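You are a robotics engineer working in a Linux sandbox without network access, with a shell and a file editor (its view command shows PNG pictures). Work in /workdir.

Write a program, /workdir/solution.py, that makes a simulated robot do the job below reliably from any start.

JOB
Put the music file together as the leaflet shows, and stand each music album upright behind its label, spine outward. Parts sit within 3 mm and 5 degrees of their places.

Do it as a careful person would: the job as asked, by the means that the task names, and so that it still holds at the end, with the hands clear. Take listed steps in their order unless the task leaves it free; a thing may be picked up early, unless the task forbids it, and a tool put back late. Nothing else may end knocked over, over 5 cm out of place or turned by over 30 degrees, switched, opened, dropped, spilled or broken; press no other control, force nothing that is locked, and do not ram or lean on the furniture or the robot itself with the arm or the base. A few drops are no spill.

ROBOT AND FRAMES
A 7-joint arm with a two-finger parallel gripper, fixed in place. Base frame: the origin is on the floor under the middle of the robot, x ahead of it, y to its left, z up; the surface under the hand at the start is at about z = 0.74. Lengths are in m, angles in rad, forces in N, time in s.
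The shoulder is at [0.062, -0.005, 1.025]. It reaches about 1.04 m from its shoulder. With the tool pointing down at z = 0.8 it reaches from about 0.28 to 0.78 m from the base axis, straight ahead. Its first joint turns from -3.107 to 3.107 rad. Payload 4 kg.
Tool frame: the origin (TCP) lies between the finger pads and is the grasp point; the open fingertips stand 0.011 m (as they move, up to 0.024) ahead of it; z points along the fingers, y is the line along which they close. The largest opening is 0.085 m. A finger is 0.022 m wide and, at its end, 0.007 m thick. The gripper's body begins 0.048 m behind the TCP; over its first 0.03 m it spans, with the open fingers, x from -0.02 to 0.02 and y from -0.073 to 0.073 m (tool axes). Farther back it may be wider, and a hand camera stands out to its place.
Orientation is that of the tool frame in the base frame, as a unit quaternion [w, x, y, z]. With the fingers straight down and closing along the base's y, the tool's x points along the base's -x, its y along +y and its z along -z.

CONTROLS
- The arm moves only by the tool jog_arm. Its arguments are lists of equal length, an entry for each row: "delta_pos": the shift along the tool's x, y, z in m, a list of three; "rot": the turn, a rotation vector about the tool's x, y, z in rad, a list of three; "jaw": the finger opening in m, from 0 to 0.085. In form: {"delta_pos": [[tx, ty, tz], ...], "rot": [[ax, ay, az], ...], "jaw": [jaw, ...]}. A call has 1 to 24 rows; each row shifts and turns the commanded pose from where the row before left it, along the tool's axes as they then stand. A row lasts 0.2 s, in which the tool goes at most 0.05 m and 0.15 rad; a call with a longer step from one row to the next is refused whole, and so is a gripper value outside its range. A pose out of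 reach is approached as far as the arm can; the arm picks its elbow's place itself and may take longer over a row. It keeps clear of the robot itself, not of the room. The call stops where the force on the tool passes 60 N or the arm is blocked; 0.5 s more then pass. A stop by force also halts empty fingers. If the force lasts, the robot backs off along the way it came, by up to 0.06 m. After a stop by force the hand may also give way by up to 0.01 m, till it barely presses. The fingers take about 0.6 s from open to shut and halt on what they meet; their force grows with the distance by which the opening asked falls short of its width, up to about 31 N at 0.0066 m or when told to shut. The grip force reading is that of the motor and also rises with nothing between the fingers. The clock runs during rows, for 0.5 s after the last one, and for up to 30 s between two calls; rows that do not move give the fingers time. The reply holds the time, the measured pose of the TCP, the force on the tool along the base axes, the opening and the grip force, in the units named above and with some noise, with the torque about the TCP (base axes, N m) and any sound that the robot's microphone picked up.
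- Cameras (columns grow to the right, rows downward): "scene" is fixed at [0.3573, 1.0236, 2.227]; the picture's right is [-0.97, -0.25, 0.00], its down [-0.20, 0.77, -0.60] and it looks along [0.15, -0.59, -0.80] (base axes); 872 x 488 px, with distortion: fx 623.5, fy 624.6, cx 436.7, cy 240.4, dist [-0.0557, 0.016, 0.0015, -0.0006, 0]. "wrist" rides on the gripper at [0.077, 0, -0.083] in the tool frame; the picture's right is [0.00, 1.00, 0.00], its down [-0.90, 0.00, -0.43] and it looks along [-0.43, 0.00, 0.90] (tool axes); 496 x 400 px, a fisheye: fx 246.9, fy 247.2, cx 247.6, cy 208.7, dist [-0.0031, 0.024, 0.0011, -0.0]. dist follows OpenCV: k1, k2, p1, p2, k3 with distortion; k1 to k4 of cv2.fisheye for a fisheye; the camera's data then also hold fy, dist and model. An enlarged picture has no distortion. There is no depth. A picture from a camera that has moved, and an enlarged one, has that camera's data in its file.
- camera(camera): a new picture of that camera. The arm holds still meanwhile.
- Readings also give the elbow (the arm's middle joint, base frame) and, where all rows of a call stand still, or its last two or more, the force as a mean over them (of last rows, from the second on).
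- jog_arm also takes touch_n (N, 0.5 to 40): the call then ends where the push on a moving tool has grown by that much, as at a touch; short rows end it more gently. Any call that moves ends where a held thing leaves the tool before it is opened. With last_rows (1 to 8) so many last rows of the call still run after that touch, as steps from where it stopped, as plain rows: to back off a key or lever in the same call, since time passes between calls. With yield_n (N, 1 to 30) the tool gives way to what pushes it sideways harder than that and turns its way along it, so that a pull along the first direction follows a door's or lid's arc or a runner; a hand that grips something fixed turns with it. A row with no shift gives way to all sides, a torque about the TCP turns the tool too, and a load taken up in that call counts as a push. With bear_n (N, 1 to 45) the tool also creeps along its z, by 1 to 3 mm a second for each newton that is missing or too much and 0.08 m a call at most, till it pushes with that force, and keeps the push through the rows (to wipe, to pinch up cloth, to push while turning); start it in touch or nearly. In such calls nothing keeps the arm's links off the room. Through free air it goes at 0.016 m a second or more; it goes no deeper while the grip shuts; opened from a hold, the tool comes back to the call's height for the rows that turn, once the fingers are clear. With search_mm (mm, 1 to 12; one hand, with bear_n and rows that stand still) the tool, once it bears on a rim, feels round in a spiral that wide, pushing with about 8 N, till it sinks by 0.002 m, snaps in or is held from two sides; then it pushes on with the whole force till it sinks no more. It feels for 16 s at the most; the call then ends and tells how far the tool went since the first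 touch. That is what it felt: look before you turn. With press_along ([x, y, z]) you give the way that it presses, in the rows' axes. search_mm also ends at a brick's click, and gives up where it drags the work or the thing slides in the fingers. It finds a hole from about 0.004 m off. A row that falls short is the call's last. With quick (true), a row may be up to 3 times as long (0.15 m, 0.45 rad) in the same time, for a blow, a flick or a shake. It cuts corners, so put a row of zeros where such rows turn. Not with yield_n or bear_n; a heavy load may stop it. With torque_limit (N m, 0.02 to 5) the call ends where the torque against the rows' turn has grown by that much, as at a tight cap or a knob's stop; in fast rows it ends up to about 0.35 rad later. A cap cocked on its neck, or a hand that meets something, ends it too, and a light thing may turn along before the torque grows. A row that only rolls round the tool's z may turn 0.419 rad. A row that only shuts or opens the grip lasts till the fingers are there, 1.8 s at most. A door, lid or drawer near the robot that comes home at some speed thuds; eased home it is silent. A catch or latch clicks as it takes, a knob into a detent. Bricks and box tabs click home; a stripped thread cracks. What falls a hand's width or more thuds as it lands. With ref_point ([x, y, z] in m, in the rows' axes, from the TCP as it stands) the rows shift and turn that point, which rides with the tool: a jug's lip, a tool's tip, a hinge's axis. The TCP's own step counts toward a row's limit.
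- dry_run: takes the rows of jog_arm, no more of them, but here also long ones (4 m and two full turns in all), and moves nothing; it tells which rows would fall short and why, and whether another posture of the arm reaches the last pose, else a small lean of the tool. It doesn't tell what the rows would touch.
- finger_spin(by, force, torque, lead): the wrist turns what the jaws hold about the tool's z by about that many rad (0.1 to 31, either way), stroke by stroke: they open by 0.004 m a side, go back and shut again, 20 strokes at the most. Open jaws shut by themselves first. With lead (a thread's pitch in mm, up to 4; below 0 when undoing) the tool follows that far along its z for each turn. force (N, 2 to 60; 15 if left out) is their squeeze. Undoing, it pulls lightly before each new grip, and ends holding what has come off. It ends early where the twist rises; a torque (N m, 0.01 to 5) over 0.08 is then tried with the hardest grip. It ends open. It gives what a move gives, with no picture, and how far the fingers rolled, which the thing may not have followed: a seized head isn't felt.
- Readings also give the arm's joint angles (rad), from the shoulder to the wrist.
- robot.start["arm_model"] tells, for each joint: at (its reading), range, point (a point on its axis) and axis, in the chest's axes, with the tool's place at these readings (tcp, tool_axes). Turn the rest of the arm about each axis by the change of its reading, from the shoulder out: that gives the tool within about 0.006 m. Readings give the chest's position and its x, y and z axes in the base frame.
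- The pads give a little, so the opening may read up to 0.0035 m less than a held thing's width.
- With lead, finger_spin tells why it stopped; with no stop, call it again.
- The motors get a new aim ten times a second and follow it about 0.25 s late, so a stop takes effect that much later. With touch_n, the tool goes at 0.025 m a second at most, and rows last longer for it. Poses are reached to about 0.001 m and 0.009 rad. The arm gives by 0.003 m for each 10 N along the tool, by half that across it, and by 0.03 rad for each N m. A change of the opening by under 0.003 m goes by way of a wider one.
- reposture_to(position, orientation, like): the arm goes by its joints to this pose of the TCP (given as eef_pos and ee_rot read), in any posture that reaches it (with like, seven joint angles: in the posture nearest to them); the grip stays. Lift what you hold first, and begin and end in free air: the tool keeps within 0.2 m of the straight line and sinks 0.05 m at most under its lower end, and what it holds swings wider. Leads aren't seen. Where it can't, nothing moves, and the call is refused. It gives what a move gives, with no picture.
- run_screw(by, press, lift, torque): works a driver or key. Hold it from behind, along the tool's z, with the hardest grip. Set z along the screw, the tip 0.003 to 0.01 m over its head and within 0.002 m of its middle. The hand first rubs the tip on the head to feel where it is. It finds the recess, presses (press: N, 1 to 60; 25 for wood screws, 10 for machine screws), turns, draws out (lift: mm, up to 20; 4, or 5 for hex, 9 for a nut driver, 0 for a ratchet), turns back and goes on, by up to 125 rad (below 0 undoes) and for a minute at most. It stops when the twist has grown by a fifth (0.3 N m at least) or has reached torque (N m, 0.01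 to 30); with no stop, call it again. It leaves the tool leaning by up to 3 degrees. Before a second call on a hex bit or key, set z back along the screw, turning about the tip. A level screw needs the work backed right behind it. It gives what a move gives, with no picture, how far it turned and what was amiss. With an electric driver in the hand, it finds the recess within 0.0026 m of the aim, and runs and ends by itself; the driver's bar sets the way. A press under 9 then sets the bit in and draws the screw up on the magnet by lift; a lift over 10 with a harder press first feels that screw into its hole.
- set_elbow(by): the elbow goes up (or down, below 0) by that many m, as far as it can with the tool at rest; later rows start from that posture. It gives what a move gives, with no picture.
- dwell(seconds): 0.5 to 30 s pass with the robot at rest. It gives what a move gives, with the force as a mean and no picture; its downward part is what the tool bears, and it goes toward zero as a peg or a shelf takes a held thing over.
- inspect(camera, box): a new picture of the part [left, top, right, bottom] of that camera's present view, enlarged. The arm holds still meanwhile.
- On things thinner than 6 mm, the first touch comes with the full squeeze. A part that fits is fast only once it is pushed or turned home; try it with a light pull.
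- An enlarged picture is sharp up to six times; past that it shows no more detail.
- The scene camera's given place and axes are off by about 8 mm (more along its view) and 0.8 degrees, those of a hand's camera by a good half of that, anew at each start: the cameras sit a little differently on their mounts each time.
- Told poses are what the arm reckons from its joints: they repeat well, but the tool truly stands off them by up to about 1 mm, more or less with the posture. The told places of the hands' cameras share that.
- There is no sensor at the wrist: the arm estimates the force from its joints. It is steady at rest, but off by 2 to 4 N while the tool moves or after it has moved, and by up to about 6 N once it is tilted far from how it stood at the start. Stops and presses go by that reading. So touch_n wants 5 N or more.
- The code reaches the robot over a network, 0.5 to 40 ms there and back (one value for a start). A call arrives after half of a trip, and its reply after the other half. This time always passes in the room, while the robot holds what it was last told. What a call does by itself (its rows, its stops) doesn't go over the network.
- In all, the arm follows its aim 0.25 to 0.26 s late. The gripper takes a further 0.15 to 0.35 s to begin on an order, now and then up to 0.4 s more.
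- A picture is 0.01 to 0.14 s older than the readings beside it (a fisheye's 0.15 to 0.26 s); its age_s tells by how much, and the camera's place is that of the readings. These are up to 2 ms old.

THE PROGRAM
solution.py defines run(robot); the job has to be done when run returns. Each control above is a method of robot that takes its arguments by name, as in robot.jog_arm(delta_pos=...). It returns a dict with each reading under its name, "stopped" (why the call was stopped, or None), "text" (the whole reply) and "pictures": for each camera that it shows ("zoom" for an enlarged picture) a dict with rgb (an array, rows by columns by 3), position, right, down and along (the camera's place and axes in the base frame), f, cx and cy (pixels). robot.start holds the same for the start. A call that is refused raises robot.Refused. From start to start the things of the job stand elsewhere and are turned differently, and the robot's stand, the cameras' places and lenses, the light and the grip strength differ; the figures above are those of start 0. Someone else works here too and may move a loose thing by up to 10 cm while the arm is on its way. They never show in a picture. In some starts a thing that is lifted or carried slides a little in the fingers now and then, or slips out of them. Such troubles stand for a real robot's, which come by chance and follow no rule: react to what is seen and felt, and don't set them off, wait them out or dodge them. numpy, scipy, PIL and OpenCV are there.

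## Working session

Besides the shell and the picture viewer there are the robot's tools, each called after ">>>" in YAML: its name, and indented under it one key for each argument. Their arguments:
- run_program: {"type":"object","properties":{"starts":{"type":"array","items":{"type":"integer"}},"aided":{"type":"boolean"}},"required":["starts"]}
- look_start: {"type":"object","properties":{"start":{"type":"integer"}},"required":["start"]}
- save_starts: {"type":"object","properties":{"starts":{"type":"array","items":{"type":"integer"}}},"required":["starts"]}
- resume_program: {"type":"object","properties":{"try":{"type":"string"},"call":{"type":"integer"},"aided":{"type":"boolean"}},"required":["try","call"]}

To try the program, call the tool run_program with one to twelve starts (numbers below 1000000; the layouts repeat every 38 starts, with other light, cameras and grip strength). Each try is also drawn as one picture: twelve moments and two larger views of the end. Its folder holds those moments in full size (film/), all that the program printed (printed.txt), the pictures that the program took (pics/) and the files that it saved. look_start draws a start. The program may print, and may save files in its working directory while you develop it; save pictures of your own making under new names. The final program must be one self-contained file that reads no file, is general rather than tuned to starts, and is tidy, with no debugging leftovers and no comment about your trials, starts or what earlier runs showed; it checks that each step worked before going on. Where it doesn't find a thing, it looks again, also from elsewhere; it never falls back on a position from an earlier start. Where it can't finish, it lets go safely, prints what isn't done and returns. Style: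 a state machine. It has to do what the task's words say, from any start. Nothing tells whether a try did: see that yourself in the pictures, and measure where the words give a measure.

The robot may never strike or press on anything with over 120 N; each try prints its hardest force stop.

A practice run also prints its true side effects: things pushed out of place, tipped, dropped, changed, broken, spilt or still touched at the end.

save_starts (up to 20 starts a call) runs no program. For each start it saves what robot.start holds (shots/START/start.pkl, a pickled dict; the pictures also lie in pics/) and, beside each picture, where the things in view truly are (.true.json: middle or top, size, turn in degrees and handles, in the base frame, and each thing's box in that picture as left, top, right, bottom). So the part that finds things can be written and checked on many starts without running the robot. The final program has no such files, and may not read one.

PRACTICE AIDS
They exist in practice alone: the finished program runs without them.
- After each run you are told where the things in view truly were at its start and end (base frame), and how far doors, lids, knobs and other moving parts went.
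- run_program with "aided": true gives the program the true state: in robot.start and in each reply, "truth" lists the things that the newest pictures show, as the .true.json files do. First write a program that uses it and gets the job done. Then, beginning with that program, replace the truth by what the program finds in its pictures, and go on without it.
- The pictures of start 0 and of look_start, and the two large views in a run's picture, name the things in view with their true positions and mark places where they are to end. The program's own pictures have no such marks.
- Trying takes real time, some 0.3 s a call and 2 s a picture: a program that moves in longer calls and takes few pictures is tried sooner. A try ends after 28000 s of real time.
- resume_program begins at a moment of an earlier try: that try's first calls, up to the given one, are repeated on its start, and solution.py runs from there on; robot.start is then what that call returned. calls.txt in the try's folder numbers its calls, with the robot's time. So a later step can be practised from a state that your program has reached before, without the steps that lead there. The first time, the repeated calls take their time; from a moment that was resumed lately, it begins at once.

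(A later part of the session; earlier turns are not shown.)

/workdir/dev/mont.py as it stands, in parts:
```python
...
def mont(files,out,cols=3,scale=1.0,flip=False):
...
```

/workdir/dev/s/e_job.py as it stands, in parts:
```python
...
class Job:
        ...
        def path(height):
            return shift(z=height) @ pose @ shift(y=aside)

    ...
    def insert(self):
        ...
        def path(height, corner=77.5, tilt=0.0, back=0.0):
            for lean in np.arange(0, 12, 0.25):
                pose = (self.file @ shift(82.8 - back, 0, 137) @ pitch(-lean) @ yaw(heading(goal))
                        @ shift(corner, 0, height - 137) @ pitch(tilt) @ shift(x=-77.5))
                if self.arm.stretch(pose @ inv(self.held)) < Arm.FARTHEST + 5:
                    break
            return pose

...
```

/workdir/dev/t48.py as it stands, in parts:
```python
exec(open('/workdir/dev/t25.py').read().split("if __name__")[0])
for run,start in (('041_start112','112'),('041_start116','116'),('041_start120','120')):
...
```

```bash
cd /workdir; for r in 043_start142 043_start135; do echo $r; awk '{printf "%s:%s:%s ", $1,$2,substr($4,1,4)}' runs/$r/calls.txt | fold -w 3000 | tr ' ' '\n' | awk -F: -v r=$r '(r=="043_start142" && $2>690 && $2<1130) || (r=="043_start135" && $2>400 && $2<740)' | tr '\n' ' '; echo; done; cat dev/mont.py
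```

```text
043_start142
516:690.3:jog_ 517:691.5:jog_ 518:692.6:jog_ 519:693.7:jog_ 520:694.8:jog_ 521:695.9:jog_ 522:697.3:jog_ 523:698.4:jog_ 524:699.3:jog_ 525:700.2:jog_ 526:703.6:jog_ 527:703.6:insp 528:705.1:jog_ 529:705.1:insp 530:706.3:jog_ 531:712.1:repo 532:713.6:jog_ 533:713.6:insp 534:715.2:jog_ 535:715.2:insp 536:717.8:jog_ 537:718.9:jog_ 538:720.4:jog_ 539:720.5:insp 540:722.2:jog_ 541:724.1:jog_ 542:724.1:insp 543:724.2:insp 544:725.4:jog_ 545:725.4:insp 546:725.4:insp 547:727.4:jog_ 548:728.9:jog_ 549:730.0:jog_ 550:731.1:jog_ 551:732.3:jog_ 552:733.4:jog_ 553:734.5:jog_ 554:735.6:jog_ 555:737.0:jog_ 556:738.5:jog_ 557:739.4:jog_ 558:740.4:jog_ 559:743.7:jog_ 560:743.7:insp 561:745.2:jog_ 562:745.3:insp 563:746.5:jog_ 564:749.2:repo 565:750.5:jog_ 566:750.5:insp 567:751.7:jog_ 568:761.0:repo 569:763.1:jog_ 570:763.1:came 571:764.7:repo 572:765.8:jog_ 573:765.8:came 574:768.2:repo 575:769.3:jog_ 576:769.4:came 577:771.3:repo 578:772.6:jog_ 579:772.6:insp 580:773.7:jog_ 581:776.2:repo 582:777.5:jog_ 583:777.5:insp 584:778.7:jog_ 585:796.3:repo 586:797.6:jog_ 587:797.6:insp 588:800.1:jog_ 589:817.6:repo 590:819.6:jog_ 591:822.2:jog_ 592:824.5:jog_ 593:825.6:jog_ 594:827.3:jog_ 595:829.3:jog_ 596:832.5:repo 597:834.4:jog_ 598:837.7:jog_ 599:840.7:jog_ 600:842.1:jog_ 601:842.8:jog_ 602:844.0:jog_ 603:845.7:jog_ 604:846.8:jog_ 605:849.7:repo 606:851.6:jog_ 607:851.6:came 608:853.2:repo 609:854.3:jog_ 610:854.4:came 611:856.7:repo 12:857.9:jog_ 613:857.9:came 614:861.0:repo 615:862.4:jog_ 616:862.4:insp 617:863.5:jog_ 618:864.7:repo 619:866.1:jog_ 620:866.1:insp 621:867.2:jog_ 622:868.8:repo 623:870.1:jog_ 624:870.1:insp 625:872.0:jog_ 626:884.6:repo 627:887.1:jog_ 628:889.7:jog_ 629:892.0:jog_ 630:893.1:jog_ 631:894.9:jog_ 632:897.4:jog_ 633:908.2:repo 634:910.2:jog_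 635:911.9:jog_ 636:913.0:jog_ 637:914.1:jog_ 638:915.3:jog_ 639:916.4:jog_ 640:917.5:jog_ 641:918.6:jog_ 642:919.8:jog_ 643:920.9:jog_ 644:923.2:jog_ 645:924.3:jog_ 646:925.0:jog_ 647:926.2:jog_ 648:927.9:jog_ 649:929.1:jog_ 650:932.6:repo 651:934.2:jog_ 652:934.2:insp 653:935.8:jog_ 654:935.8:insp 655:938.4:jog_ 656:939.5:jog_ 657:941.0:jog_ 658:941.0:insp 659:942.8:jog_ 660:945.9:jog_ 661:945.9:insp 662:946.0:insp 663:947.1:jog_ 664:947.2:insp 665:947.8:insp 666:949.8:jog_ 667:951.3:jog_ 668:952.4:jog_ 669:953.6:jog_ 670:953.6:insp 671:956.3:jog_ 672:957.5:jog_ 673:958.6:jog_ 674:959.7:jog_ 675:960.8:jog_ 676:962.2:jog_ 677:963.7:jog_ 678:964.6:jog_ 679:965.5:jog_ 680:968.9:jog_ 681:968.9:insp 682:970.4:jog_ 683:970.5:insp 684:971.7:jog_ 685:979.8:repo 686:981.7:jog_ 687:981.7:came 688:983.3:repo 689:984.4:jog_ 690:984.5:came 691:986.6:repo 692:987.8:jog_ 693:987.8:came 694:989.5:repo 695:990.8:jog_ 696:990.8:insp 697:992.0:jog_ 698:993.4:repo 699:994.7:jog_ 700:994.7:insp 701:995.9:jog_ 702:1013.5:repo 703:1014.8:jog_ 704:1014.9:insp 705:1016.2:jog_ 706:1017.4:jog_ 707:1019.1:jog_ 708:1035.1:repo 709:1036.2:jog_ 710:1036.3:came 711:1038.0:repo 712:1039.1:jog_ 713:1039.1:came 714:1041.3:repo 715:1042.5:jog_ 716:1042.5:came 717:1044.2:repo 718:1045.5:jog_ 719:1045.5:insp 720:1046.7:jog_ 721:1048.1:repo 722:1049.5:jog_ 723:1049.5:insp 724:1050.6:jog_ 725:1068.3:repo 726:1069.6:jog_ 727:1069.6:insp 728:1070.9:jog_ 729:1072.1:jog_ 730:1073.8:jog_ 731:1089.8:repo 732:1090.9:jog_ 733:1090.9:came 734:1092.5:repo 735:1093.6:jog_ 736:1093.7:came 737:1095.8:repo 738:1097.0:jog_ 739:1097.0:came 740:1098.7:repo 741:1100.0:jog_ 742:1100.0:insp 743:1101.3:jog_ 744:1102.7:repo 745:1104.1:jog_ 746:1104.1:insp 747:1105.2:jog_ 748:1122.9:repo 749:1124.2:jog_ 750:1124.2:insp 751:1125.6:jog_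 752:1126.7:jog_ 753:1128.4:jog_ 
043_start135
294:400.6:jog_ 295:400.6:insp 296:403.1:jog_ 297:404.2:jog_ 298:405.7:jog_ 299:405.8:insp 300:407.5:jog_ 301:410.4:jog_ 302:410.4:insp 303:410.4:insp 304:411.6:jog_ 305:411.6:insp 306:411.6:insp 307:413.6:jog_ 308:415.1:jog_ 309:416.2:jog_ 310:417.3:jog_ 311:418.4:jog_ 312:419.5:jog_ 313:420.6:jog_ 314:421.7:jog_ 315:423.0:jog_ 316:424.1:jog_ 317:425.0:jog_ 318:426.7:jog_ 319:430.0:jog_ 320:430.0:insp 321:431.5:jog_ 322:431.5:insp 323:432.9:jog_ 324:437.6:repo 325:439.1:jog_ 326:439.1:insp 327:440.9:jog_ 328:440.9:insp 329:443.4:jog_ 330:444.7:jog_ 331:446.2:jog_ 332:446.2:insp 333:448.0:jog_ 334:450.9:jog_ 335:450.9:insp 336:450.9:insp 337:452.2:jog_ 338:452.2:insp 339:452.3:insp 340:454.2:jog_ 341:455.7:jog_ 342:456.8:jog_ 343:457.9:jog_ 344:459.0:jog_ 345:460.1:jog_ 346:461.2:jog_ 347:462.4:jog_ 348:463.7:jog_ 349:465.1:jog_ 350:466.0:jog_ 351:466.9:jog_ 352:470.2:jog_ 353:470.2:insp 354:471.7:jog_ 355:471.7:insp 356:473.3:jog_ 357:478.1:repo 358:479.6:jog_ 359:479.6:insp 360:481.2:jog_ 361:481.2:insp 362:483.7:jog_ 363:485.0:jog_ 364:486.6:jog_ 365:486.6:insp 366:488.3:jog_ 367:491.2:jog_ 368:491.2:insp 369:491.3:insp 370:492.4:jog_ 371:492.4:insp 372:492.5:insp 373:494.4:jog_ 374:495.9:jog_ 375:497.0:jog_ 376:498.1:jog_ 377:499.2:jog_ 378:500.3:jog_ 379:501.4:jog_ 380:502.5:jog_ 381:503.8:jog_ 382:504.9:jog_ 383:505.9:jog_ 384:506.8:jog_ 385:510.1:jog_ 386:510.1:insp 387:511.6:jog_ 388:511.6:insp 389:513.2:jog_ 390:516.7:repo 391:518.2:jog_ 392:518.2:insp 393:519.8:jog_ 394:519.8:insp 395:522.3:jog_ 396:523.7:jog_ 397:525.2:jog_ 398:525.2:insp 399:526.9:jog_ 400:528.8:jog_ 401:528.8:insp 402:529.5:insp 403:530.6:jog_ 404:530.6:insp 405:531.2:insp 406:533.2:jog_ 407:534.7:jog_ 408:535.8:jog_ 409:536.9:jog_ 410:538.0:jog_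 411:539.1:jog_ :540.2:jog_ 413:541.3:jog_ 414:542.6:jog_ 415:543.7:jog_ 416:544.6:jog_ 417:545.7:jog_ 418:549.0:jog_ 419:549.0:insp 420:550.5:jog_ 421:550.5:insp 422:551.9:jog_ 423:558.0:repo 424:559.5:jog_ 425:559.5:insp 426:561.0:jog_ 427:561.0:insp 428:563.6:jog_ 429:564.7:jog_ 430:566.2:jog_ 431:566.2:insp 432:568.1:jog_ 433:570.3:jog_ 434:571.4:jog_ 435:573.1:jog_ 436:574.0:jog_ 437:575.5:repo 438:577.0:jog_ 439:577.0:insp 440:578.2:jog_ 441:584.8:repo 442:586.1:jog_ 443:586.1:insp 444:588.0:jog_ 445:597.5:repo 446:599.4:jog_ 447:599.4:came 448:601.0:repo 449:602.2:jog_ 450:602.2:came 451:604.2:repo 452:605.3:jog_ 453:605.4:came 454:607.7:repo 455:609.0:jog_ 456:609.0:insp 457:610.1:jog_ 458:611.8:repo 459:613.1:jog_ 460:613.1:insp 461:614.2:jog_ 462:615.7:repo 463:617.2:jog_ 464:617.3:insp 465:619.6:jog_ 466:621.9:repo 467:623.8:jog_ 468:626.4:jog_ 469:628.7:jog_ 470:629.8:jog_ 471:631.5:jog_ 472:633.6:jog_ 473:636.5:repo 474:638.3:jog_ 475:639.4:jog_ 476:640.5:jog_ 477:642.2:jog_ 478:643.3:jog_ 479:645.0:repo 480:647.1:jog_ 481:647.1:came 482:649.5:repo 483:650.6:jog_ 484:650.6:came 485:652.5:repo 486:653.6:jog_ 487:653.6:came 488:665.3:repo 489:666.4:jog_ 490:666.4:insp 491:666.4:insp 492:668.6:repo 493:669.7:jog_ 494:669.7:insp 495:669.7:insp 496:671.6:repo 497:672.7:jog_ 498:672.7:insp 499:672.7:insp 500:674.9:repo 501:676.0:jog_ 502:676.0:insp 503:676.0:insp 504:677.6:repo 505:678.8:jog_ 506:678.8:insp 507:678.8:insp 508:683.6:jog_ 509:683.6:insp 510:685.1:jog_ 511:685.1:insp 512:686.8:jog_ 513:694.3:repo 514:695.5:jog_ 515:695.5:came 516:697.9:repo 517:699.0:jog_ 518:699.0:came 519:701.1:repo 520:702.2:jog_ 521:702.2:came 522:713.1:repo 523:714.3:jog_ 524:714.3:insp 525:714.3:insp 526:716.0:repo 527:717.1:jog_ 528:717.1:insp 529:717.1:insp 530:719.0:repo 531:720.1:jog_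 532:720.1:insp 533:720.2:insp 534:722.1:repo 535:723.2:jog_ 536:723.2:insp 537:723.2:insp 538:724.9:repo 539:726.0:jog_ 540:726.0:insp 541:726.1:insp 542:733.1:repo 543:734.6:jog_ 544:734.6:insp 545:735.7:jog_ 
import sys,cv2,numpy as np
def mont(files,out,cols=3,scale=1.0,flip=False):
    ims=[]
    for f in files:
        im=cv2.imread(f) if isinstance(f,str) else f
        if scale!=1: im=cv2.resize(im,None,fx=scale,fy=scale,interpolation=cv2.INTER_CUBIC if scale>1 else cv2.INTER_AREA)
        im=im.copy()
        if isinstance(f,str): cv2.putText(im,f.split('/')[-1][:-4],(3,14),0,0.5,(0,255,255),1)
        ims.append(im)
    H=max(i.shape[0] for i in ims);W=max(i.shape[1] for i in ims)
    rows=(len(ims)+cols-1)//cols
    M=np.zeros((rows*H,cols*W,3),np.uint8)
    for k,i in enumerate(ims): M[k//cols*H:k//cols*H+i.shape[0],k%cols*W:k%cols*W+i.shape[1]]=i
    cv2.imwrite(out,M)
if __name__=='__main__':
    d,out,cols,scale=sys.argv[1:5]
    mont([f'{d}/{n}'+('' if n.endswith('.png') else '.png') for n in sys.argv[5:]],'/workdir/pics/'+out+'.png',int(cols),float(scale))
```

```bash
cd /workdir; cat > dev/m.py <<'E'
import sys,glob,cv2,numpy as np
sys.path.insert(0,'/workdir/dev'); from mont import mont
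run,out,cols,scale=sys.argv[1:5]
ims=[]
for n in sys.argv[5:]:
    f=glob.glob(f'/workdir/runs/{run}/pics/{int(n):03d}_[zw]*.png')[0]; im=cv2.imread(f)
    im=(255*(im/255)**0.8).astype(np.uint8)
    s=float(scale)*496/im.shape[1]; im=cv2.resize(im,None,fx=s,fy=s,interpolation=cv2.INTER_AREA); cv2.putText(im,n,(3,16),0,0.6,(0,255,255),2); ims.append(im)
mont(ims,f'/workdir/pics/{out}.png',int(cols))
E
python3 dev/m.py 043_start142 a 4 0.8 533 535 539 542 543 545 546 560 562 579 583 587;  python3 dev/m.py 043_start142 b 4 0.8 616 620 624 652 654 658 662 665 670 681 696 700; python3 dev/m.py 043_start135 c 4 0.8 431 439 443 447 450 453 456 460 464 481 484 487
```

```text
Traceback (most recent call last):
  File "/workdir/dev/m.py", line 6, in <module>
    f=glob.glob(f'/workdir/runs/{run}/pics/{int(n):03d}_[zw]*.png')[0]; im=cv2.imread(f)
      ~~~~~~~~~~~~~~~~~~~~~~~~~~~~~~~~~~~~~~~~~~~~~~~~~~~~~~~~~~~~~^^^
IndexError: list index out of range
Traceback (most recent call last):
  File "/workdir/dev/m.py", line 6, in <module>
    f=glob.glob(f'/workdir/runs/{run}/pics/{int(n):03d}_[zw]*.png')[0]; im=cv2.imread(f)
      ~~~~~~~~~~~~~~~~~~~~~~~~~~~~~~~~~~~~~~~~~~~~~~~~~~~~~~~~~~~~~^^^
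IndexError: list index out of range
Traceback (most recent call last):
  File "/workdir/dev/m.py", line 6, in <module>
    f=glob.glob(f'/workdir/runs/{run}/pics/{int(n):03d}_[zw]*.png')[0]; im=cv2.imread(f)
      ~~~~~~~~~~~~~~~~~~~~~~~~~~~~~~~~~~~~~~~~~~~~~~~~~~~~~~~~~~~~~^^^
IndexError: list index out of range
```

View /workdir/pics/a.png

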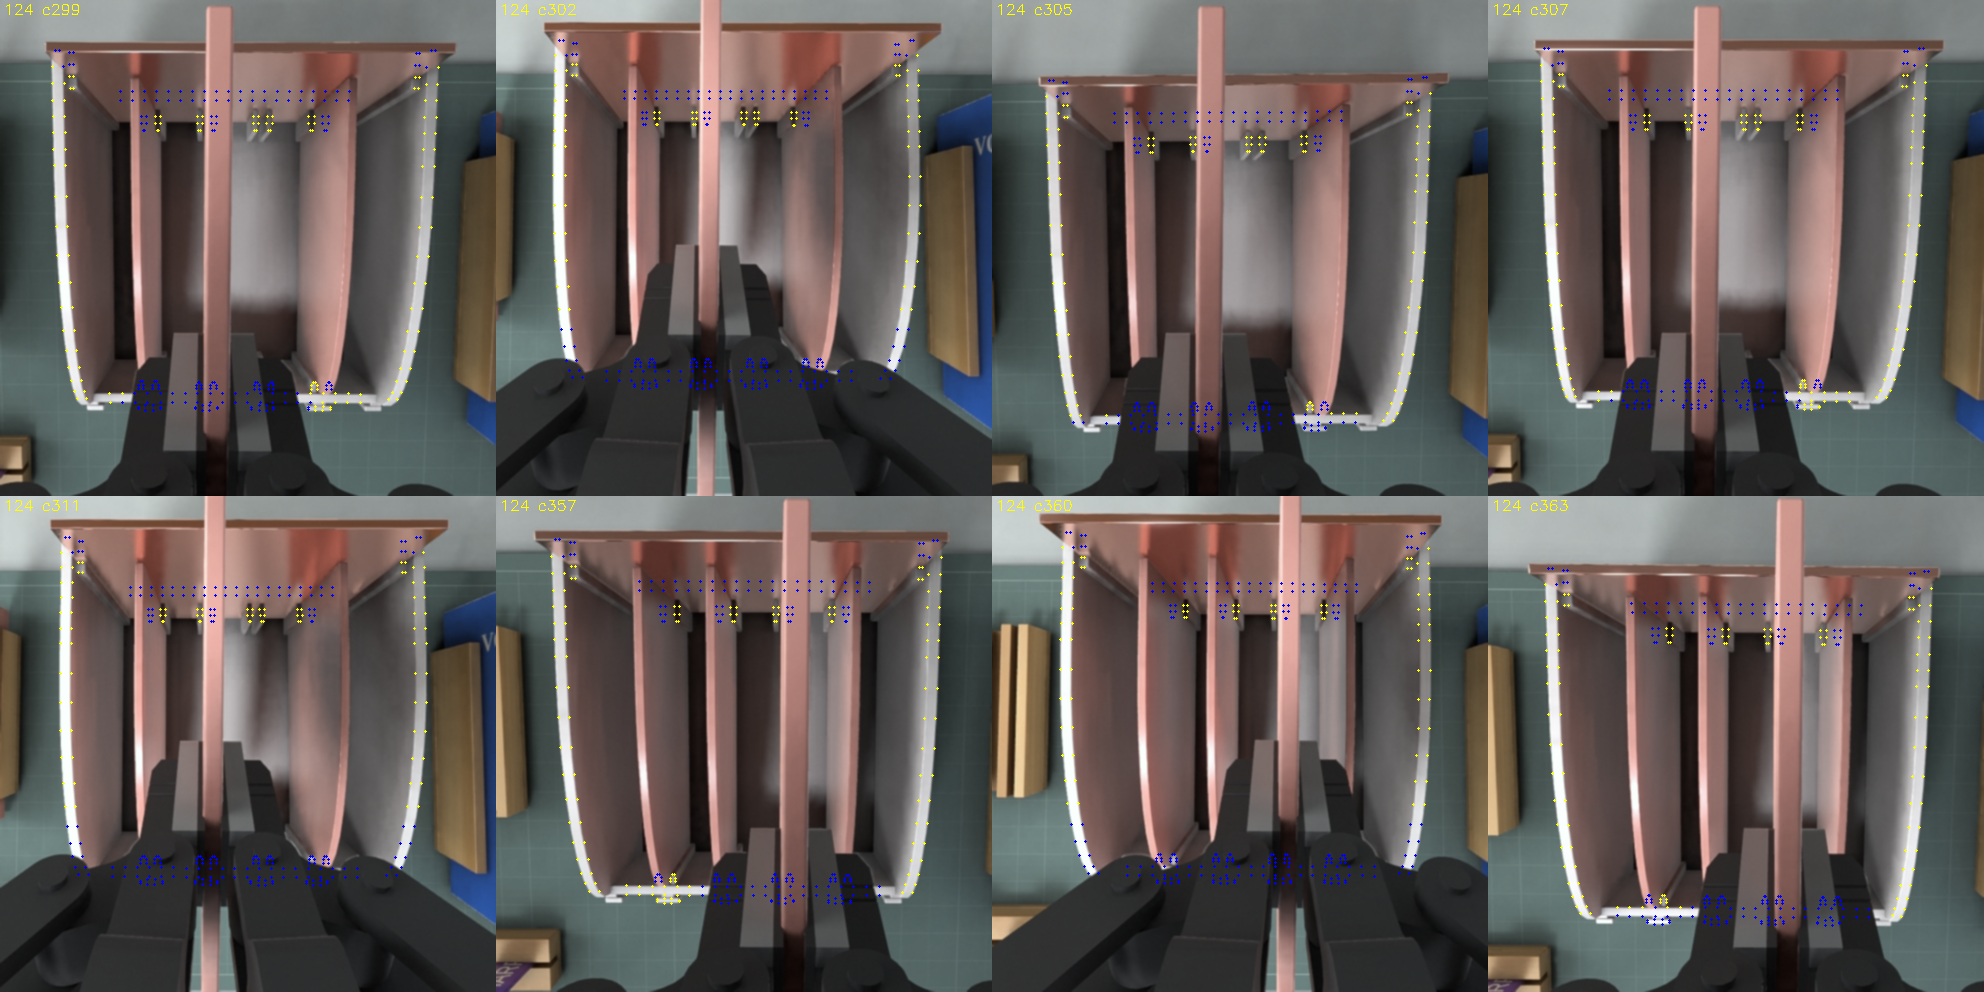

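View /workdir/pics/b.png

```text
The path /workdir/pics/b.png does not exist. Please provide a valid path.
```

View /workdir/pics/c.png

```text
The path /workdir/pics/c.png does not exist. Please provide a valid path.
```

```bash
cd /workdir; ls runs/043_start142/pics | grep png | sed -n 140,160p | tr '\n' ' '; ls runs/043_start142/pics | wc -l;  ls runs/043_start142/pics | grep png | tail -3; grep -c -E "inspect|camera" runs/043_start142/calls.txt; sed -n 525,535p runs/043_start142/calls.txt
```

```text
557_zoom.png 558_zoom.png 572_zoom.png 574_zoom.png 578_zoom.png 580_zoom.png 585_zoom.png 588_zoom.png 589_zoom.png 591_zoom.png 592_zoom.png 606_zoom.png 608_zoom.png 612_zoom.png 617_wrist.png 620_wrist.png 623_wrist.png 626_zoom.png 630_zoom.png 634_zoom.png 655_wrist.png 484
989_zoom.png
993_zoom.png
999_wrist.png
240
525 700.2 s jog_arm
526 703.6 s jog_arm
527 703.6 s inspect
528 705.1 s jog_arm
529 705.1 s inspect
530 706.3 s jog_arm
531 712.1 s reposture_to
532 713.6 s jog_arm
533 713.6 s inspect
534 715.2 s jog_arm
535 715.2 s inspect
```

```bash
cd /workdir; cat > dev/m.py <<'E'
import sys,glob,cv2,os,numpy as np
sys.path.insert(0,'/workdir/dev'); from mont import mont
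def picmap(run):
    calls=[int(l.split()[0]) for l in open(f'/workdir/runs/{run}/calls.txt') if 'inspect' in l or 'camera' in l]
    pics=sorted((f for f in glob.glob(f'/workdir/runs/{run}/pics/*.png') if int(os.path.basename(f).split('_')[0])>0),key=lambda f:int(os.path.basename(f).split('_')[0]))
    assert len(calls)==len(pics),(len(calls),len(pics))
    return dict(zip(calls,pics))
if __name__=='__main__':
    run,out,cols,scale=sys.argv[1:5]
    ims=[]; M=picmap(run)
    for n in sys.argv[5:]:
        im=cv2.imread(M[int(n)])
        im=(255*(im/255)**0.8).astype(np.uint8)
        s=float(scale)*496/im.shape[1]; im=cv2.resize(im,None,fx=s,fy=s,interpolation=cv2.INTER_AREA); cv2.putText(im,n,(3,16),0,0.6,(0,255,255),2); ims.append(im)
    mont(ims,f'/workdir/pics/{out}.png',int(cols))
E
python3 dev/m.py 043_start142 a 4 0.8 533 535 539 542 543 545 546 560 562 579 583 587;  python3 dev/m.py 043_start142 b 4 0.8 616 620 624 652 654 658 662 665 670 681 696 700; python3 dev/m.py 043_start135 c 4 0.8 431 439 443 447 450 453 456 460 464 481 484 487; ls -la pics/[abc].png
```

```text
-rw-r--r-- 1 agent agent 2692846 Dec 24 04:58 pics/a.png
-rw-r--r-- 1 agent agent 2731001 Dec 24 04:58 pics/b.png
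-rw-r--r-- 1 agent agent 2250328 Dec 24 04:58 pics/c.png
```

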